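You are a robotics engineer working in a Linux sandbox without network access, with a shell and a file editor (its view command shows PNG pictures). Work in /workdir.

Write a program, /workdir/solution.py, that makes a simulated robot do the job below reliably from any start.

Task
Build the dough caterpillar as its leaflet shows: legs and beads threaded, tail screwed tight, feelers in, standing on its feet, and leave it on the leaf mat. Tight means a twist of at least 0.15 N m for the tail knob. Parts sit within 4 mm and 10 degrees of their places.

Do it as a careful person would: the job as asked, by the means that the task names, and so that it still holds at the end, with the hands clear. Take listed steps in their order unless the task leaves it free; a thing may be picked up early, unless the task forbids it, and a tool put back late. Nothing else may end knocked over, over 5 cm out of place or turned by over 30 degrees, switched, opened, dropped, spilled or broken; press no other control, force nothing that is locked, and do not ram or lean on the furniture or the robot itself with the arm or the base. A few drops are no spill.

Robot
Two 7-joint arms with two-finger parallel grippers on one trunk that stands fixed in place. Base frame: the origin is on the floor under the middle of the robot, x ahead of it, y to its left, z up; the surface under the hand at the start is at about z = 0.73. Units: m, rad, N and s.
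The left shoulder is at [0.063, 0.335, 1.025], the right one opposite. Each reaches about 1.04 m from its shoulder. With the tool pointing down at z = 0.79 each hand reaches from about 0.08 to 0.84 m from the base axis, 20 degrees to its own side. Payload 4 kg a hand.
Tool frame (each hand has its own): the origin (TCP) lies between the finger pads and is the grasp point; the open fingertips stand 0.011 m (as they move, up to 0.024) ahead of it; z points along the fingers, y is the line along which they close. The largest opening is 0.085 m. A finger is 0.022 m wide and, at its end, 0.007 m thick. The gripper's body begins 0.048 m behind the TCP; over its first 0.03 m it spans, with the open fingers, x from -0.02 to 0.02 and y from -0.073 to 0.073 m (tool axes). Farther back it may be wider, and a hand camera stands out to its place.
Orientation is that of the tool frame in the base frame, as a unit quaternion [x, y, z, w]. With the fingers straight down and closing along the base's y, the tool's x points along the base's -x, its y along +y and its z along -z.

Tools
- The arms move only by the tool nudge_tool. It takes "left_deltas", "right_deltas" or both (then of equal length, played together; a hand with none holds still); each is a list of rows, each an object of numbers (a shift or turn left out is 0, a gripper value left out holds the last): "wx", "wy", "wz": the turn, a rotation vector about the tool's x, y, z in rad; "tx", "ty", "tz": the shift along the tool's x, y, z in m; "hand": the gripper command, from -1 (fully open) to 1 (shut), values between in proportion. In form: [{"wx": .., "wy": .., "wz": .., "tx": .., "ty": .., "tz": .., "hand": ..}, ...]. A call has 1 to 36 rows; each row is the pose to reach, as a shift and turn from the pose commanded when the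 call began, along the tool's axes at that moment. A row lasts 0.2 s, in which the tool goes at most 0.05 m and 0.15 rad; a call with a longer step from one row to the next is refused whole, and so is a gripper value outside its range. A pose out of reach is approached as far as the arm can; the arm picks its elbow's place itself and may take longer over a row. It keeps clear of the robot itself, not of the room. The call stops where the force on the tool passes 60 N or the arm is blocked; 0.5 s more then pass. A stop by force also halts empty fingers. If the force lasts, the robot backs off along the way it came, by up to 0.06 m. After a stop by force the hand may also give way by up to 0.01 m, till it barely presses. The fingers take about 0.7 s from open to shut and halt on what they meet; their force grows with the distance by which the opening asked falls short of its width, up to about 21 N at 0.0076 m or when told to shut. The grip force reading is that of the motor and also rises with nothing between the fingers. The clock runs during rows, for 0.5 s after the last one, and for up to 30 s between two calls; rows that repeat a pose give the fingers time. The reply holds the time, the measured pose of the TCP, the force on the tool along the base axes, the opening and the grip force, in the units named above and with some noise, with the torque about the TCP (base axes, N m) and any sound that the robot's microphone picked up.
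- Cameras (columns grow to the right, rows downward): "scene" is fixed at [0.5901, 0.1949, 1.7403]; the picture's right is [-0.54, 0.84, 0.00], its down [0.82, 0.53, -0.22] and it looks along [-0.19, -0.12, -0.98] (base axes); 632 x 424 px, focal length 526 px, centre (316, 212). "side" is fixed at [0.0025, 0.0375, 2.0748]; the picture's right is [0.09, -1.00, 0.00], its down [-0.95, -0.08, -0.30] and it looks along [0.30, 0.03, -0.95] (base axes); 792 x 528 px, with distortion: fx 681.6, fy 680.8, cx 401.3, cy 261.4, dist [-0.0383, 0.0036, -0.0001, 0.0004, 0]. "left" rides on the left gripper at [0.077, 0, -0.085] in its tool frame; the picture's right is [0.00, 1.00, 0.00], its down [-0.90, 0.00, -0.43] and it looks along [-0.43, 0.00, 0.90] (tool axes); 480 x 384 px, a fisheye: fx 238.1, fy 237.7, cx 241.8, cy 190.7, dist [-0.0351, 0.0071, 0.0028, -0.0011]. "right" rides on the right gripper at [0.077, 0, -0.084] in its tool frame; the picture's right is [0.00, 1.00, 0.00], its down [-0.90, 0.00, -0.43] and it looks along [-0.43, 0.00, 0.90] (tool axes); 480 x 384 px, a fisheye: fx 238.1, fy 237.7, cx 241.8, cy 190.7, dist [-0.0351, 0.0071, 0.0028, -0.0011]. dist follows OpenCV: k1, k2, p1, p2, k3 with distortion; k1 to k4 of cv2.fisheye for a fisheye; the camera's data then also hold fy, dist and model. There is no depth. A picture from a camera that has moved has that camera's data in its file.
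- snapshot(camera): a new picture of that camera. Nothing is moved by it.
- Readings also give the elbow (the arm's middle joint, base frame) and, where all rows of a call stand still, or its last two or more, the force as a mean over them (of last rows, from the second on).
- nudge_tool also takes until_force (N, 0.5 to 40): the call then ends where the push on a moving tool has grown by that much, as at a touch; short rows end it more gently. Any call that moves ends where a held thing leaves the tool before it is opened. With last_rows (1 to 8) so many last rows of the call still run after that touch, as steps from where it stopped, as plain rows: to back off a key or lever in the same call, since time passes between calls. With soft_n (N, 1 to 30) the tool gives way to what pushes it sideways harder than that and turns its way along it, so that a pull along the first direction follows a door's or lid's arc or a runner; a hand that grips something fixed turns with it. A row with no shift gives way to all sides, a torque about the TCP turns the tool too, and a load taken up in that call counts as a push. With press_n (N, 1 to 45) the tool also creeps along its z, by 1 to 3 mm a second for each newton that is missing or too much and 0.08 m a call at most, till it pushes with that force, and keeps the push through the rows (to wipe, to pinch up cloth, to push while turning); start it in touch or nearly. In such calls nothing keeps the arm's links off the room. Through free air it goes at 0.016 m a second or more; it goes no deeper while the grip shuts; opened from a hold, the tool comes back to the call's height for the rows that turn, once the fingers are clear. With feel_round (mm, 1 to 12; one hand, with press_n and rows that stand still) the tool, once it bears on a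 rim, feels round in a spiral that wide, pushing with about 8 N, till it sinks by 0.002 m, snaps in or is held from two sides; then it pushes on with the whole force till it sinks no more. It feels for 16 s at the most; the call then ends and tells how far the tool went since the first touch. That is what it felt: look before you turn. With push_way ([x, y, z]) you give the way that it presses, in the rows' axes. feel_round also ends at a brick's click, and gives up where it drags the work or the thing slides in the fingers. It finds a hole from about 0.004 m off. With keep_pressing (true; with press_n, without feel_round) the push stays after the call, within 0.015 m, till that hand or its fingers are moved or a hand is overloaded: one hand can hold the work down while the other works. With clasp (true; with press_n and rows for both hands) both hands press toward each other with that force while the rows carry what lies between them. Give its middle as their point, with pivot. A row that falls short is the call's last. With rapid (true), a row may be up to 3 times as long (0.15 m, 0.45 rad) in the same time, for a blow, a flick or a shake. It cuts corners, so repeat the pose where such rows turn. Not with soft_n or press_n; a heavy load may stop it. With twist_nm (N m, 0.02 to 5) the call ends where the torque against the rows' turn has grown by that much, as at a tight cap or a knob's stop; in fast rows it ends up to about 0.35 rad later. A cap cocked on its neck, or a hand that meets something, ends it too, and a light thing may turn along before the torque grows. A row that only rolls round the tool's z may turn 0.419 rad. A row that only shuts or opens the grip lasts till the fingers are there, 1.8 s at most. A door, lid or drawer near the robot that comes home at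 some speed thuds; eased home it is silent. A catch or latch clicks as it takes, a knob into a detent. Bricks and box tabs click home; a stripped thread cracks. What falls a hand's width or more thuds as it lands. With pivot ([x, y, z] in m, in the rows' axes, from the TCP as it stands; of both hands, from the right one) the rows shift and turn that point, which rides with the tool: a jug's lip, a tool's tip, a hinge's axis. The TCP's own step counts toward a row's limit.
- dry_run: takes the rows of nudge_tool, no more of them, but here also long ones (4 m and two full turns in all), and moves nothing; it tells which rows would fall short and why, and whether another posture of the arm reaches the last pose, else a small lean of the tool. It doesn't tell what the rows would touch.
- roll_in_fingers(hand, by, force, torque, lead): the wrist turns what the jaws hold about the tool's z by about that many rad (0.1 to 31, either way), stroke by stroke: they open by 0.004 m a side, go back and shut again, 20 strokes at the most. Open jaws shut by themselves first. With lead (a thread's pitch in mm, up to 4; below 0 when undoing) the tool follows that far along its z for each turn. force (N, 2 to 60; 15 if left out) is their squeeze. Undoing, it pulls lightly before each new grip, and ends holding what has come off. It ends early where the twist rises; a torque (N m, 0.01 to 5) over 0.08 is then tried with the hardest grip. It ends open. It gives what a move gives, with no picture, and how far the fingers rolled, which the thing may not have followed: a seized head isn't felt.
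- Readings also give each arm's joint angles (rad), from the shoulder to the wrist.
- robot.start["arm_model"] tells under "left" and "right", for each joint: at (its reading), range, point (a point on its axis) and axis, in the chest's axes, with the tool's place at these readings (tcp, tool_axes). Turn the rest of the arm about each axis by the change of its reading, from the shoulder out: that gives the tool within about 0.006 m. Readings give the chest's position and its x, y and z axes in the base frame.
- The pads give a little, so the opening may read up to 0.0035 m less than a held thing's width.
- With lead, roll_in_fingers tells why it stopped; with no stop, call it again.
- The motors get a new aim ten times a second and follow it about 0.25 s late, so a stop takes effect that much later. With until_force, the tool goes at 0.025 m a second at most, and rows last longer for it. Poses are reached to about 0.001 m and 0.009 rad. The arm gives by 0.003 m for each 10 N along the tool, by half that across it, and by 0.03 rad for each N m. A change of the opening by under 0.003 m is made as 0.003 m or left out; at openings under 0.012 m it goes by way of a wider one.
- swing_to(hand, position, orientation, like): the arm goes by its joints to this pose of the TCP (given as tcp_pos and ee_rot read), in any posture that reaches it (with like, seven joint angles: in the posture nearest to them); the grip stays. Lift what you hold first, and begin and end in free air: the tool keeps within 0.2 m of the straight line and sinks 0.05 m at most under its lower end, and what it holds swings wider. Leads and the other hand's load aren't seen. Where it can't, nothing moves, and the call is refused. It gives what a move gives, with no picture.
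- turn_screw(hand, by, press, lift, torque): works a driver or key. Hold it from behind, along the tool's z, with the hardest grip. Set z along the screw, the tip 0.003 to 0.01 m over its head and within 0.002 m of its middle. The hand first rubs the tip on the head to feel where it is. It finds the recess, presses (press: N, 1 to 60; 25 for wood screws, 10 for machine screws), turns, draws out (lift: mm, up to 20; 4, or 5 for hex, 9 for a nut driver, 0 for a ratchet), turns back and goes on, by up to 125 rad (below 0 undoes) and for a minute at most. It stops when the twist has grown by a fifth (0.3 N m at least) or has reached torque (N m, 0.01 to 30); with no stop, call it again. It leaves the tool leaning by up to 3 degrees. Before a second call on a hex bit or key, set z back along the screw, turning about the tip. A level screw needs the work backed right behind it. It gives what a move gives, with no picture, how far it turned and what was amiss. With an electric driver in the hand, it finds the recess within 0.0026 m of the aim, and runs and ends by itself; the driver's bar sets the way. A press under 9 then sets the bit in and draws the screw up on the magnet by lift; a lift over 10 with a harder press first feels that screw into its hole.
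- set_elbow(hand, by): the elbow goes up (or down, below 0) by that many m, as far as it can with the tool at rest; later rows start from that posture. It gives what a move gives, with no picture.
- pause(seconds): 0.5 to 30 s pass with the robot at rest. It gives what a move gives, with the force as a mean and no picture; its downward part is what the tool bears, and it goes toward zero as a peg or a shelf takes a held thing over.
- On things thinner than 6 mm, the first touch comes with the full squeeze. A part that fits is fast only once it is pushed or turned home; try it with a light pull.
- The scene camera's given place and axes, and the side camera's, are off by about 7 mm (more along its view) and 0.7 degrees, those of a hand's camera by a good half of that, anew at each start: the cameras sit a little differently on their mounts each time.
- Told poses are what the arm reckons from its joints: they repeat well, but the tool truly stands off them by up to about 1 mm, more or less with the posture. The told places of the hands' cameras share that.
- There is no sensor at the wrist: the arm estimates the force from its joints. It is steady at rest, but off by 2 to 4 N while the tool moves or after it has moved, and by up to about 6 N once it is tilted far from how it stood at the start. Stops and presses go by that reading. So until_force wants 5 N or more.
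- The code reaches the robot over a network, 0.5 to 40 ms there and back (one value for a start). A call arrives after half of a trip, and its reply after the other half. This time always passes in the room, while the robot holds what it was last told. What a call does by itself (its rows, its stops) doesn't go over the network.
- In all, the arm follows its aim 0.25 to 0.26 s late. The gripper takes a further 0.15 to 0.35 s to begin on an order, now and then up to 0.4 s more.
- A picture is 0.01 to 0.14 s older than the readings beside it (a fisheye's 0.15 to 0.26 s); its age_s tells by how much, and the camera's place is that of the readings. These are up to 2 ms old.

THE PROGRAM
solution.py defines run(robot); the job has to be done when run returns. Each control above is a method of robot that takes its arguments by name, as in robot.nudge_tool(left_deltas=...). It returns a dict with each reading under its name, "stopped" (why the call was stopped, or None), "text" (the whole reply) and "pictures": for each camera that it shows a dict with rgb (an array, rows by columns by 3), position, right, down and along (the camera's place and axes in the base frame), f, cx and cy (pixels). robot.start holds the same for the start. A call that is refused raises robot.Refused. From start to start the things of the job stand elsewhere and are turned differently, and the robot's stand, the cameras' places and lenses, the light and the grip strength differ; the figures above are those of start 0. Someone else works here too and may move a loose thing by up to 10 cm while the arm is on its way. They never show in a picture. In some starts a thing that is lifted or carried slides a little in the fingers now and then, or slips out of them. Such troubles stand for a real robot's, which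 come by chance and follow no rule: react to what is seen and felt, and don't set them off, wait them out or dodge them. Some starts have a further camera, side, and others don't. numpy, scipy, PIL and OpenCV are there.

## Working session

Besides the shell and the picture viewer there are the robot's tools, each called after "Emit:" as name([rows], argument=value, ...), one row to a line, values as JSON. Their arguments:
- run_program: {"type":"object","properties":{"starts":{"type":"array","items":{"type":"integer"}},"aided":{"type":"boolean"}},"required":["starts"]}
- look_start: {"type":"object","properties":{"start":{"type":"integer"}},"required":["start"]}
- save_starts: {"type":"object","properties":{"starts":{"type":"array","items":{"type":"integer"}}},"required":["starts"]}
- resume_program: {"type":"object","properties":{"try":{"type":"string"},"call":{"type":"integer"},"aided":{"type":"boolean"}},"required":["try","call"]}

Start 0 reads:
t: 0.0
left_tcp_pos: [0.4801, 0.4035, 1.0417]
left_ee_rot: [0.0, 1.0, 0.0, 0.001]
left_contact_force: [0.0, 0.0, 0.0]
left_wrist_torque: [0.0, 0.0, 0.0]
left_gripper_width: 0.0853
left_finger_force: 0.1
left_joint angles: [0.536, 0.407, 1.047, 1.55, -0.354, 1.391, -2.602]
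left_elbow: [0.211, 0.25, 1.409]
right_tcp_pos: [0.376, -0.004, 1.014]
right_ee_rot: [-0.001, 1.0, -0.001, 0.0]
right_contact_force: [0.0, 0.0, 0.0]
right_wrist_torque: [0.0, 0.0, 0.0]
right_gripper_width: 0.0853
right_finger_force: 0.1
right_joint angles: [0.787, 0.375, -0.016, 1.496, 0.009, 1.272, 2.337]
right_elbow: [0.1721, -0.2249, 1.416]
chest position: [-0.0001, -0.0, 1.0247]
chest axes: [[1.0, 0.0004, 0.0], [-0.0004, 1.0, 0.0], [0.0, 0.0, 1.0]]
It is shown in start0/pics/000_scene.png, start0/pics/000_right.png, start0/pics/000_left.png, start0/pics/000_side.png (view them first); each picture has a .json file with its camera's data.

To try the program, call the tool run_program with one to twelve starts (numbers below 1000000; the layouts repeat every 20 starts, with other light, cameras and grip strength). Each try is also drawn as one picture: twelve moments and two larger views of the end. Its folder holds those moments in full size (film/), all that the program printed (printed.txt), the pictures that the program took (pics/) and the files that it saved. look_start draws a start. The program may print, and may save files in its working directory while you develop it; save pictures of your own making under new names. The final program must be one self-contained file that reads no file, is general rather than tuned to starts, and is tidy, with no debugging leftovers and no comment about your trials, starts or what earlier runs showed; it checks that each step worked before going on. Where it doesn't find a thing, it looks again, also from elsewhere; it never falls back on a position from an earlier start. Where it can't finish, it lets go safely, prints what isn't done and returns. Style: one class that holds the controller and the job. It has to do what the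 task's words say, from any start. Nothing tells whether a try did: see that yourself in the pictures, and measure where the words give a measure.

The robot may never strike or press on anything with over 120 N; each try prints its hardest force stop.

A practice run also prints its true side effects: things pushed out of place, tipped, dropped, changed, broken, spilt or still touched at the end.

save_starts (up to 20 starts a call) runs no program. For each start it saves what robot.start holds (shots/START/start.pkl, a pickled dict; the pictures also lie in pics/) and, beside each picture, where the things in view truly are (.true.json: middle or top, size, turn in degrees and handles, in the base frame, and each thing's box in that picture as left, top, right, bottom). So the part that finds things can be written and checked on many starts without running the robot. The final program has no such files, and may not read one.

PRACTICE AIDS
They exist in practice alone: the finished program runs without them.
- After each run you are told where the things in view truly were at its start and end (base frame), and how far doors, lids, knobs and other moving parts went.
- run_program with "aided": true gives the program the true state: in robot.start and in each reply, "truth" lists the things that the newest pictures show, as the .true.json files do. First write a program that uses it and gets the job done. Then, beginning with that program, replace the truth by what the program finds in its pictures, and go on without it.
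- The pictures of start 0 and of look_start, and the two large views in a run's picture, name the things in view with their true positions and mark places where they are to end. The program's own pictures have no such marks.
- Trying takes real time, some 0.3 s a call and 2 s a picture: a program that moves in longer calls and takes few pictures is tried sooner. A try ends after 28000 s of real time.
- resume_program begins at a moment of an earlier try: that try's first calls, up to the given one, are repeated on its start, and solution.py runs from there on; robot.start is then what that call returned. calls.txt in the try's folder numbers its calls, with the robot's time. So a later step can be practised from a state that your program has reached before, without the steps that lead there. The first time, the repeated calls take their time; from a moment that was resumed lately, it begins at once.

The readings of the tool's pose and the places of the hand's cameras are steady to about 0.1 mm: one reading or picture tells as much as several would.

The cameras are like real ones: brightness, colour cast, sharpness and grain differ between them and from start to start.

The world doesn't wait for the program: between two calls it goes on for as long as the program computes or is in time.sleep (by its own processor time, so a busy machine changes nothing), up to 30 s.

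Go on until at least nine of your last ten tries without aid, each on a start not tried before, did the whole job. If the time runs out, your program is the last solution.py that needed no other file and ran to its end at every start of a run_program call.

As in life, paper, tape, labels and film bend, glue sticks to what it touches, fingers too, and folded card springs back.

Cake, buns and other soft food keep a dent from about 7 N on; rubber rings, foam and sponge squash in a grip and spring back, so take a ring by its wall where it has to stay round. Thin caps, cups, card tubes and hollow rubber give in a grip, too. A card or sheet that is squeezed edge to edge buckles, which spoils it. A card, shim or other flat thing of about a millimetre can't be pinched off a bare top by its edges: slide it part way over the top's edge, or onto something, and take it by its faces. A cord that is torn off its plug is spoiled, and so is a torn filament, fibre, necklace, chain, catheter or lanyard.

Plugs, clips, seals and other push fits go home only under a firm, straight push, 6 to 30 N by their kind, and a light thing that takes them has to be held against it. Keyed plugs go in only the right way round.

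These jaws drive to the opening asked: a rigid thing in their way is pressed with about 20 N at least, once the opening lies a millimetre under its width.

```bash
cd /workdir; ls -laR . | head -100; nproc; free -g; python3 -c "import numpy, scipy, cv2, PIL; print(numpy.__version__, scipy.__version__, cv2.__version__, PIL.__version__)"; python3 --version
```

```text
.:
total 16
drwxr-xr-x  4 agent agent 4096 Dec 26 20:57 .
drwxr-xr-x 22 root  root  4096 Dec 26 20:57 ..
drwxr-xr-x  2 agent agent 4096 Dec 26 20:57 pics
drwxr-xr-x  3 agent agent 4096 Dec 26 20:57 start0

./pics:
total 8
drwxr-xr-x 2 agent agent 4096 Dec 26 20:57 .
drwxr-xr-x 4 agent agent 4096 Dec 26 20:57 ..

./start0:
total 12
drwxr-xr-x 3 agent agent 4096 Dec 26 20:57 .
drwxr-xr-x 4 agent agent 4096 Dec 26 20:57 ..
drwxr-xr-x 2 agent agent 4096 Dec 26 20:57 pics

./start0/pics:
total 1572
drwxr-xr-x 2 agent agent   4096 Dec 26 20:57 .
drwxr-xr-x 3 agent agent   4096 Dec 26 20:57 ..
-rw-r--r-- 1 agent agent    272 Jan  1  1970 000_left.json
-rw-r--r-- 1 agent agent 260466 Jan  1  1970 000_left.png
-rw-r--r-- 1 agent agent    274 Jan  1  1970 000_right.json
-rw-r--r-- 1 agent agent 290852 Jan  1  1970 000_right.png
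-rw-r--r-- 1 agent agent    197 Jan  1  1970 000_scene.json
-rw-r--r-- 1 agent agent 385327 Jan  1  1970 000_scene.png
-rw-r--r-- 1 agent agent    277 Jan  1  1970 000_side.json
-rw-r--r-- 1 agent agent 636316 Jan  1  1970 000_side.png
2
               total        used        free      shared  buff/cache   available
Mem:               3           0           3           0           0           3
Swap:              0           0           0
2.3.5 1.16.1 4.12.0 12.3.0
Python 3.13.15
```

View /workdir/start0/pics/000_scene.png

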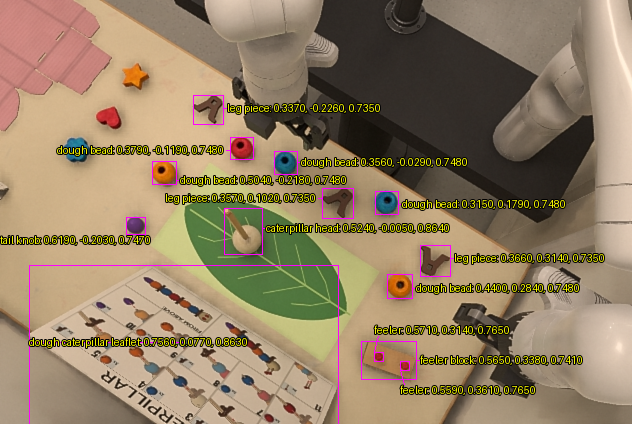

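View /workdir/start0/pics/000_right.png

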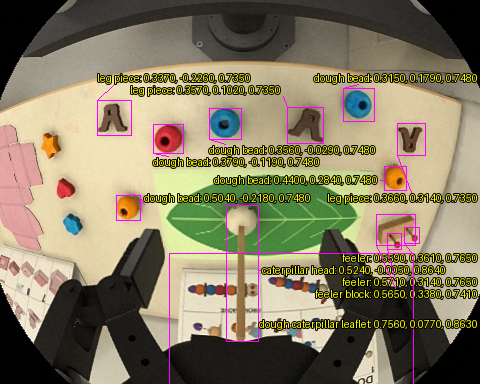

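View /workdir/start0/pics/000_left.png

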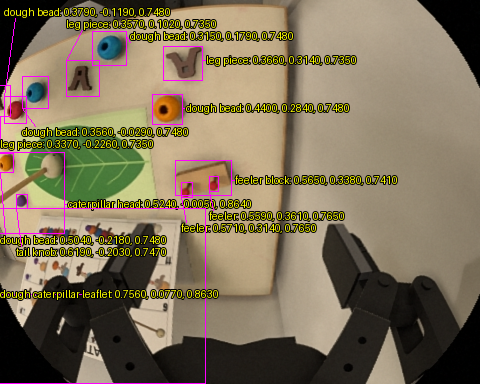

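View /workdir/start0/pics/000_side.png

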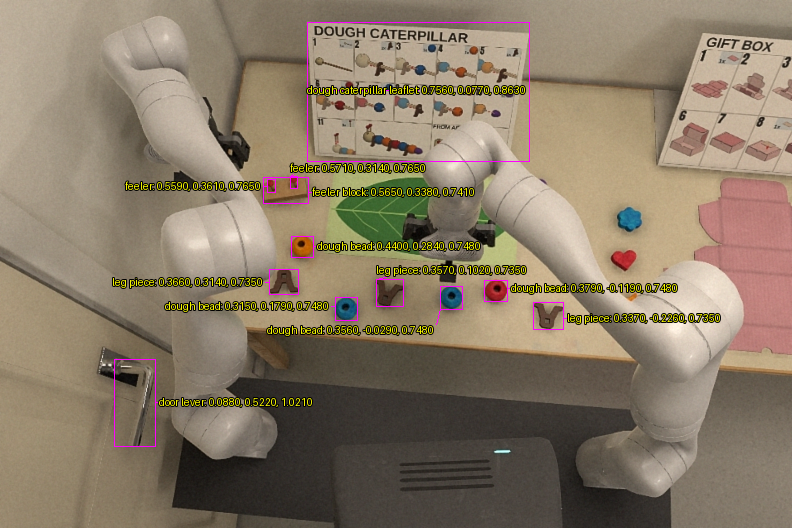

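Emit:
save_starts(starts=[0,1,2,3,4,5,6,7,8,9,10,11,12,13,14,15,16,17,18,19])

```text
shots/0: start.pkl, pics/000_scene.true.json, pics/000_right.true.json, pics/000_left.true.json, pics/000_side.true.json
shots/1: start.pkl, pics/000_scene.true.json, pics/000_right.true.json, pics/000_left.true.json, pics/000_side.true.json
shots/2: start.pkl, pics/000_scene.true.json, pics/000_right.true.json, pics/000_left.true.json, pics/000_side.true.json
shots/3: start.pkl, pics/000_scene.true.json, pics/000_right.true.json, pics/000_left.true.json, pics/000_side.true.json
shots/4: start.pkl, pics/000_scene.true.json, pics/000_right.true.json, pics/000_left.true.json, pics/000_side.true.json
shots/5: start.pkl, pics/000_scene.true.json, pics/000_right.true.json, pics/000_left.true.json, pics/000_side.true.json
shots/6: start.pkl, pics/000_scene.true.json, pics/000_right.true.json, pics/000_left.true.json, pics/000_side.true.json
shots/7: start.pkl, pics/000_scene.true.json, pics/000_right.true.json, pics/000_left.true.json, pics/000_side.true.json
shots/8: start.pkl, pics/000_scene.true.json, pics/000_right.true.json, pics/000_left.true.json, pics/000_side.true.json
shots/9: start.pkl, pics/000_scene.true.json, pics/000_right.true.json, pics/000_left.true.json, pics/000_side.true.json
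shots/10: start.pkl, pics/000_scene.true.json, pics/000_right.true.json, pics/000_left.true.json, pics/000_side.true.json
shots/11: start.pkl, pics/000_scene.true.json, pics/000_right.true.json, pics/000_left.true.json, pics/000_side.true.json
shots/12: start.pkl, pics/000_scene.true.json, pics/000_right.true.json, pics/000_left.true.json, pics/000_side.true.json
shots/13: start.pkl, pics/000_scene.true.json, pics/000_right.true.json, pics/000_left.true.json, pics/000_side.true.json
shots/14: start.pkl, pics/000_scene.true.json, pics/000_right.true.json, pics/000_left.true.json, pics/000_side.true.json
shots/15: start.pkl, pics/000_scene.true.json, pics/000_right.true.json, pics/000_left.true.json, pics/000_side.true.json
shots/16: start.pkl, pics/000_scene.true.json, pics/000_right.true.json, pics/000_left.true.json, pics/000_side.true.json
shots/17: start.pkl, pics/000_scene.true.json, pics/000_right.true.json, pics/000_left.true.json, pics/000_side.true.json
shots/18: start.pkl, pics/000_scene.true.json, pics/000_right.true.json, pics/000_left.true.json, pics/000_side.true.json
shots/19: start.pkl, pics/000_scene.true.json, pics/000_right.true.json, pics/000_left.true.json, pics/000_side.true.json
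```

```bash
cd /workdir; cat start0/pics/*.json; ls -R shots | head -40
```

```text
{"position": [0.4036, 0.4032, 1.1264], "right": [0.0002, 1.0, 0.0005], "down": [0.9016, -0.0004, 0.4325], "along": [0.4325, 0.0003, -0.9016], "f": 238.1, "cx": 241.8, "cy": 190.7, "fy": 237.7, "dist": [-0.0351, 0.0071, 0.0028, -0.0011], "model": "fisheye", "age_s": 0.228}{"position": [0.2989, -0.0039, 1.0985], "right": [-0.0014, 1.0, -0.0018], "down": [0.9018, 0.002, 0.4322], "along": [0.4322, -0.0009, -0.9018], "f": 238.1, "cx": 241.8, "cy": 190.7, "fy": 237.7, "dist": [-0.0351, 0.0071, 0.0028, -0.0011], "model": "fisheye", "age_s": 0.244}{"position": [0.5901, 0.1949, 1.7403], "right": [-0.5413, 0.8408, 0.0], "down": [0.8201, 0.528, -0.2206], "along": [-0.1855, -0.1194, -0.9754], "f": 526.1, "cx": 316.0, "cy": 212.0, "age_s": 0.117}{"position": [0.0025, 0.0375, 2.0748], "right": [0.0883, -0.9961, 0.0], "down": [-0.9495, -0.0842, -0.3023], "along": [0.3011, 0.0267, -0.9532], "f": 681.6, "cx": 401.3, "cy": 261.4, "fy": 680.8, "dist": [-0.0383, 0.0036, -0.0001, 0.0004, 0], "model": "radial", "age_s": 0.123}shots:
0
1
10
11
12
13
14
15
16
17
18
19
2
3
4
5
6
7
8
9

shots/0:
pics
start.pkl

shots/0/pics:
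000_left.json
000_left.png
000_left.true.json
000_right.json
000_right.png
000_right.true.json
000_scene.json
000_scene.png
000_scene.true.json
000_side.json
000_side.png
000_side.true.json
```

```bash
cd /workdir; cat shots/0/pics/000_scene.true.json; echo; cat shots/0/pics/000_side.true.json; echo; python3 -c "
import pickle
d=pickle.load(open('shots/0/start.pkl','rb'))
for k,v in d.items():
    if k=='pictures':
        for c,p in v.items(): print(c,{a:(b if a!='rgb' else b.shape) for a,b in p.items()})
    else: print(k,v)
"
```

```text
{"time_s": 0.0, "things": [{"name": "leaf mat", "top": [0.535, 0.04, 0.732], "size": [0.4, 0.2], "yaw": -90.0}, {"name": "caterpillar head", "centre": [0.524, -0.005, 0.864], "size": [0.054, 0.054, 0.265], "yaw": -6.0, "tilt": 0, "foot_top_z": [0.732, 0.997], "box": [224, 208, 262, 254]}, {"name": "leg piece", "centre": [0.357, 0.102, 0.735], "size": [0.048, 0.058, 0.01], "yaw": -11.0, "tilt": 0, "foot_top_z": [0.73, 0.74], "box": [322, 188, 353, 218]}, {"name": "dough bead", "centre": [0.356, -0.029, 0.748], "size": [0.044, 0.044, 0.036], "yaw": 95.0, "tilt": 0, "foot_top_z": [0.73, 0.766], "box": [274, 151, 297, 174]}, {"name": "dough bead", "centre": [0.44, 0.284, 0.748], "size": [0.044, 0.044, 0.036], "yaw": 97.0, "tilt": 0, "foot_top_z": [0.73, 0.766], "box": [387, 274, 412, 298]}, {"name": "leg piece", "centre": [0.337, -0.226, 0.735], "size": [0.048, 0.058, 0.01], "yaw": -5.0, "tilt": 0, "foot_top_z": [0.73, 0.74], "box": [193, 95, 223, 124]}, {"name": "dough bead", "centre": [0.379, -0.119, 0.748], "size": [0.044, 0.044, 0.036], "yaw": 86.0, "tilt": 0, "foot_top_z": [0.73, 0.766], "box": [230, 137, 253, 159]}, {"name": "dough bead", "centre": [0.315, 0.179, 0.748], "size": [0.044, 0.044, 0.036], "yaw": 64.0, "tilt": 0, "foot_top_z":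 [0.73, 0.766], "box": [375, 191, 398, 214]}, {"name": "leg piece", "centre": [0.366, 0.314, 0.735], "size": [0.048, 0.058, 0.01], "yaw": -172.0, "tilt": 0, "foot_top_z": [0.73, 0.74], "box": [420, 245, 450, 276]}, {"name": "dough bead", "centre": [0.504, -0.218, 0.748], "size": [0.044, 0.044, 0.036], "yaw": 91.0, "tilt": 0, "foot_top_z": [0.73, 0.766], "box": [152, 161, 176, 184]}, {"name": "feeler", "centre": [0.559, 0.361, 0.765], "size": [0.015, 0.015, 0.059], "yaw": 104.0, "tilt": 0, "foot_top_z": [0.735, 0.794], "box": [400, 361, 409, 370]}, {"name": "feeler", "centre": [0.571, 0.314, 0.765], "size": [0.015, 0.015, 0.059], "yaw": 104.0, "tilt": 0, "foot_top_z": [0.735, 0.794], "box": [374, 352, 383, 361]}, {"name": "tail knob", "centre": [0.619, -0.203, 0.747], "size": [0.032, 0.032, 0.034], "yaw": -69.0, "tilt": 0, "foot_top_z": [0.73, 0.763], "box": [126, 217, 145, 234]}, {"name": "feeler block", "centre": [0.565, 0.338, 0.741], "size": [0.09, 0.04, 0.022], "yaw": -76.0, "tilt": 0, "foot_top_z": [0.73, 0.752], "box": [361, 341, 416, 379]}, {"name": "door lever", "centre": [0.088, 0.522, 1.021], "handles": [[0.058, 0.444, 1.022]], "moves": "turns", "axis": [0.0, -1.0, 0.0], "pivot": [0.128, 0.502, 1.02], "now": -0.0, "shut_open": [0.0, 40.0]}, {"name": "dough caterpillar leaflet", "centre": [0.756, 0.077, 0.863], "size": [0.42, 0.193, 0.265], "yaw": -89.0, "tilt": 0, "foot_top_z": [0.73, 0.995], "box": [29, 265, 338, 424]}]}
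{"time_s": 0.0, "things": [{"name": "leaf mat", "top": [0.535, 0.04, 0.732], "size": [0.4, 0.2], "yaw": -90.0}, {"name": "caterpillar head", "centre": [0.524, -0.005, 0.864], "size": [0.054, 0.054, 0.265], "yaw": -6.0, "tilt": 0, "foot_top_z": [0.732, 0.997]}, {"name": "leg piece", "centre": [0.357, 0.102, 0.735], "size": [0.048, 0.058, 0.01], "yaw": -11.0, "tilt": 0, "foot_top_z": [0.73, 0.74], "box": [376, 279, 403, 306]}, {"name": "dough bead", "centre": [0.356, -0.029, 0.748], "size": [0.044, 0.044, 0.036], "yaw": 95.0, "tilt": 0, "foot_top_z": [0.73, 0.766], "box": [440, 286, 462, 309]}, {"name": "dough bead", "centre": [0.44, 0.284, 0.748], "size": [0.044, 0.044, 0.036], "yaw": 97.0, "tilt": 0, "foot_top_z": [0.73, 0.766], "box": [291, 236, 313, 257]}, {"name": "leg piece", "centre": [0.337, -0.226, 0.735], "size": [0.048, 0.058, 0.01], "yaw": -5.0, "tilt": 0, "foot_top_z": [0.73, 0.74], "box": [533, 302, 563, 329]}, {"name": "dough bead", "centre": [0.379, -0.119, 0.748], "size": [0.044, 0.044, 0.036], "yaw": 86.0, "tilt": 0, "foot_top_z": [0.73, 0.766], "box": [484, 280, 507, 301]}, {"name": "dough bead", "centre": [0.315, 0.179, 0.748], "size": [0.044, 0.044, 0.036], "yaw": 64.0, "tilt": 0, "foot_top_z": [0.73, 0.766], "box": [335, 297, 357, 320]}, {"name": "leg piece", "centre": [0.366, 0.314, 0.735], "size": [0.048, 0.058, 0.01], "yaw": -172.0, "tilt": 0, "foot_top_z": [0.73, 0.74], "box": [269, 269, 298, 294]}, {"name": "dough bead", "centre": [0.504, -0.218, 0.748], "size": [0.044, 0.044, 0.036], "yaw": 91.0, "tilt": 0, "foot_top_z": [0.73, 0.766]}, {"name": "feeler", "centre": [0.559, 0.361, 0.765], "size": [0.015, 0.015, 0.059], "yaw": 104.0, "tilt": 0, "foot_top_z": [0.735, 0.794], "box": [267, 179, 275, 192]}, {"name": "feeler", "centre": [0.571, 0.314,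 0.765], "size": [0.015, 0.015, 0.059], "yaw": 104.0, "tilt": 0, "foot_top_z": [0.735, 0.794], "box": [290, 176, 297, 188]}, {"name": "tail knob", "centre": [0.619, -0.203, 0.747], "size": [0.032, 0.032, 0.034], "yaw": -69.0, "tilt": 0, "foot_top_z": [0.73, 0.763]}, {"name": "feeler block", "centre": [0.565, 0.338, 0.741], "size": [0.09, 0.04, 0.022], "yaw": -76.0, "tilt": 0, "foot_top_z": [0.73, 0.752], "box": [263, 177, 308, 203]}, {"name": "door lever", "centre": [0.088, 0.522, 1.021], "handles": [[0.058, 0.444, 1.022]], "moves": "turns", "axis": [0.0, -1.0, 0.0], "pivot": [0.128, 0.502, 1.02], "now": -0.0, "shut_open": [0.0, 40.0], "box": [114, 359, 155, 446]}, {"name": "dough caterpillar leaflet", "centre": [0.756, 0.077, 0.863], "size": [0.42, 0.193, 0.265], "yaw": -89.0, "tilt": 0, "foot_top_z": [0.73, 0.995], "box": [307, 22, 529, 161]}]}
stopped None
text t: 0.0
left_tcp_pos: [0.4801, 0.4035, 1.0417]
left_ee_rot: [0.0, 1.0, 0.0, 0.001]
left_contact_force: [0.0, 0.0, 0.0]
left_wrist_torque: [0.0, 0.0, 0.0]
left_gripper_width: 0.0853
left_finger_force: 0.1
left_joint angles: [0.536, 0.407, 1.047, 1.55, -0.354, 1.391, -2.602]
left_elbow: [0.211, 0.25, 1.409]
right_tcp_pos: [0.376, -0.004, 1.014]
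right_ee_rot: [-0.001, 1.0, -0.001, 0.0]
right_contact_force: [0.0, 0.0, 0.0]
right_wrist_torque: [0.0, 0.0, 0.0]
right_gripper_width: 0.0853
right_finger_force: 0.1
right_joint angles: [0.787, 0.375, -0.016, 1.496, 0.009, 1.272, 2.337]
right_elbow: [0.1721, -0.2249, 1.416]
chest position: [-0.0001, -0.0, 1.0247]
chest axes: [[1.0, 0.0004, 0.0], [-0.0004, 1.0, 0.0], [0.0, 0.0, 1.0]]
t 0.0
left_tcp_pos [0.4801, 0.4035, 1.0417]
left_ee_rot [0.0, 1.0, 0.0, 0.001]
left_contact_force [0.0, 0.0, 0.0]
left_wrist_torque [0.0, 0.0, 0.0]
left_gripper_width 0.0853
left_finger_force 0.1
left_joint angles [0.536, 0.407, 1.047, 1.55, -0.354, 1.391, -2.602]
left_elbow [0.211, 0.25, 1.409]
right_tcp_pos [0.376, -0.004, 1.014]
right_ee_rot [-0.001, 1.0, -0.001, 0.0]
right_contact_force [0.0, 0.0, 0.0]
right_wrist_torque [0.0, 0.0, 0.0]
right_gripper_width 0.0853
right_finger_force 0.1
right_joint angles [0.787, 0.375, -0.016, 1.496, 0.009, 1.272, 2.337]
right_elbow [0.1721, -0.2249, 1.416]
chest position [-0.0001, -0.0, 1.0247]
chest axes [[1.0, 0.0004, 0.0], [-0.0004, 1.0, 0.0], [0.0, 0.0, 1.0]]
scene {'position': array([0.5901, 0.1949, 1.7403]), 'right': array([-0.5413,  0.8408,  0.    ]), 'down': array([ 0.8201,  0.528 , -0.2206]), 'along': array([-0.1855, -0.1194, -0.9754]), 'f': 526.1, 'cx': 316.0, 'cy': 212.0, 'age_s': 0.117, 'rgb': (424, 632, 3)}
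right {'position': array([ 0.2989, -0.0039,  1.0985]), 'right': array([-0.0014,  1.    , -0.0018]), 'down': array([0.9018, 0.002 , 0.4322]), 'along': array([ 4.322e-01, -9.000e-04, -9.018e-01]), 'f': 238.1, 'cx': 241.8, 'cy': 190.7, 'fy': 237.7, 'dist': array([-0.0351,  0.0071,  0.0028, -0.0011]), 'model': 'fisheye', 'age_s': 0.244, 'rgb': (384, 480, 3)}
left {'position': array([0.4036, 0.4032, 1.1264]), 'right': array([2.e-04, 1.e+00, 5.e-04]), 'down': array([ 9.016e-01, -4.000e-04,  4.325e-01]), 'along': array([ 4.325e-01,  3.000e-04, -9.016e-01]), 'f': 238.1, 'cx': 241.8, 'cy': 190.7, 'fy': 237.7, 'dist': array([-0.0351,  0.0071,  0.0028, -0.0011]), 'model': 'fisheye', 'age_s': 0.228, 'rgb': (384, 480, 3)}
side {'position': array([0.0025, 0.0375, 2.0748]), 'right': array([ 0.0883, -0.9961,  0.    ]), 'down': array([-0.9495, -0.0842, -0.3023]), 'along': array([ 0.3011,  0.0267, -0.9532]), 'f': 681.6, 'cx': 401.3, 'cy': 261.4, 'fy': 680.8, 'dist': array([-0.0383,  0.0036, -0.0001,  0.0004,  0.    ]), 'model': 'radial', 'age_s': 0.123, 'rgb': (528, 792, 3)}
arm_model {'left': {'at': [0.53564, 0.40579, 1.04667, 1.54933, -0.355, 1.39085, -2.60211], 'range': [[-3.05433, 3.05433], [-2.19911, 2.19911], [-3.05433, 3.05433], [0.03491, 2.53073], [-3.05433, 3.05433], [-2.04204, 2.04204], [-3.05433, 3.05433]], 'point': [[0.06, 0.33, -0.1284], [0.0627, 0.3346, 0.0], [0.1374, 0.2977, 0.1933], [0.2116, 0.25, 0.3844], [0.3903, 0.35, 0.3452], [0.4798, 0.4034, 0.3264], [0.4801, 0.4033, 0.1589]], 'axis': [[0.0, 0.0, -1.0], [0.5104, 0.8599, 0.0], [0.3395, -0.2015, 0.9188], [-0.4287, 0.8363, 0.3418], [0.8444, 0.5054, -0.1777], [-0.5136, 0.858, -0.0002], [0.0012, 0.0004, -1.0]], 'slides': [False, False, False, False, False, False, False], 'tcp': [0.4803, 0.4034, 0.0169], 'tool_axes': [[-1.0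, 0.0001, -0.0012], [0.0001, 1.0, 0.0004], [0.0012, 0.0004, -1.0]]}, 'right': {'at': [0.78784, 0.37472, -0.01623, 1.49592, 0.0082, 1.27165, 2.33769], 'range': [[-3.05433, 3.05433], [-2.19911, 2.19911], [-3.05433, 3.05433], [0.03491, 2.53073], [-3.05433, 3.05433], [-2.04204, 2.04204], [-3.05433, 3.05433]], 'point': [[0.06, -0.33, -0.1284], [0.0638, -0.3338, 0.0], [0.1227, -0.2837, 0.1958], [0.1724, -0.2247, 0.3916], [0.3059, -0.0768, 0.3301], [0.3759, -0.0037, 0.2988], [0.3759, -0.0039, 0.1313]], 'axis': [[0.0, 0.0, 1.0], [-0.7088, 0.7054, 0.0], [-0.2582, -0.2594, -0.9306], [-0.7193, 0.6946, 0.0059], [-0.6624, -0.6885, 0.2954], [-0.721, 0.6929, -0.0018], [-0.0007, 0.0019, 1.0]], 'slides': [False, False, False, False, False, False, False], 'tcp': [0.376, -0.0042, -0.0107], 'tool_axes': [[-1.0, -0.0014, -0.0007], [-0.0014, 1.0, -0.0019], [0.0007, -0.0019, -1.0]]}}
```

```bash
cd /workdir; mkdir -p v; python3 -c "
from PIL import Image
for cam in ['side','scene']:
  for g in range(4):
    W,H=(792,528) if cam=='side' else (632,424)
    im=Image.new('RGB',(W*2,H*3))
    for i in range(5):
        s=g*5+i
        try:
            a=Image.open(f'shots/{s}/pics/000_{cam}.png'); print(s,cam,a.size)
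            im.paste(a,((i%2)*W,(i//2)*H))
        except Exception as e: print(s,cam,'none')
    im.save(f'v/{cam}_{g}.png')
"
```

```text
0 side (792, 528)
1 side (792, 528)
2 side (792, 528)
3 side (792, 528)
4 side (792, 528)
5 side (792, 528)
6 side (792, 528)
7 side (792, 528)
8 side (792, 528)
9 side (792, 528)
10 side (792, 528)
11 side (792, 528)
12 side (792, 528)
13 side (792, 528)
14 side (792, 528)
15 side (792, 528)
16 side (792, 528)
17 side (792, 528)
18 side (792, 528)
19 side (792, 528)
0 scene (632, 424)
1 scene (632, 424)
2 scene (632, 424)
3 scene (632, 424)
4 scene (632, 424)
5 scene (632, 424)
6 scene (632, 424)
7 scene (632, 424)
8 scene (632, 424)
9 scene (632, 424)
10 scene (632, 424)
11 scene (632, 424)
12 scene (632, 424)
13 scene (632, 424)
14 scene (632, 424)
15 scene (632, 424)
16 scene (632, 424)
17 scene (632, 424)
18 scene (632, 424)
19 scene (632, 424)
```

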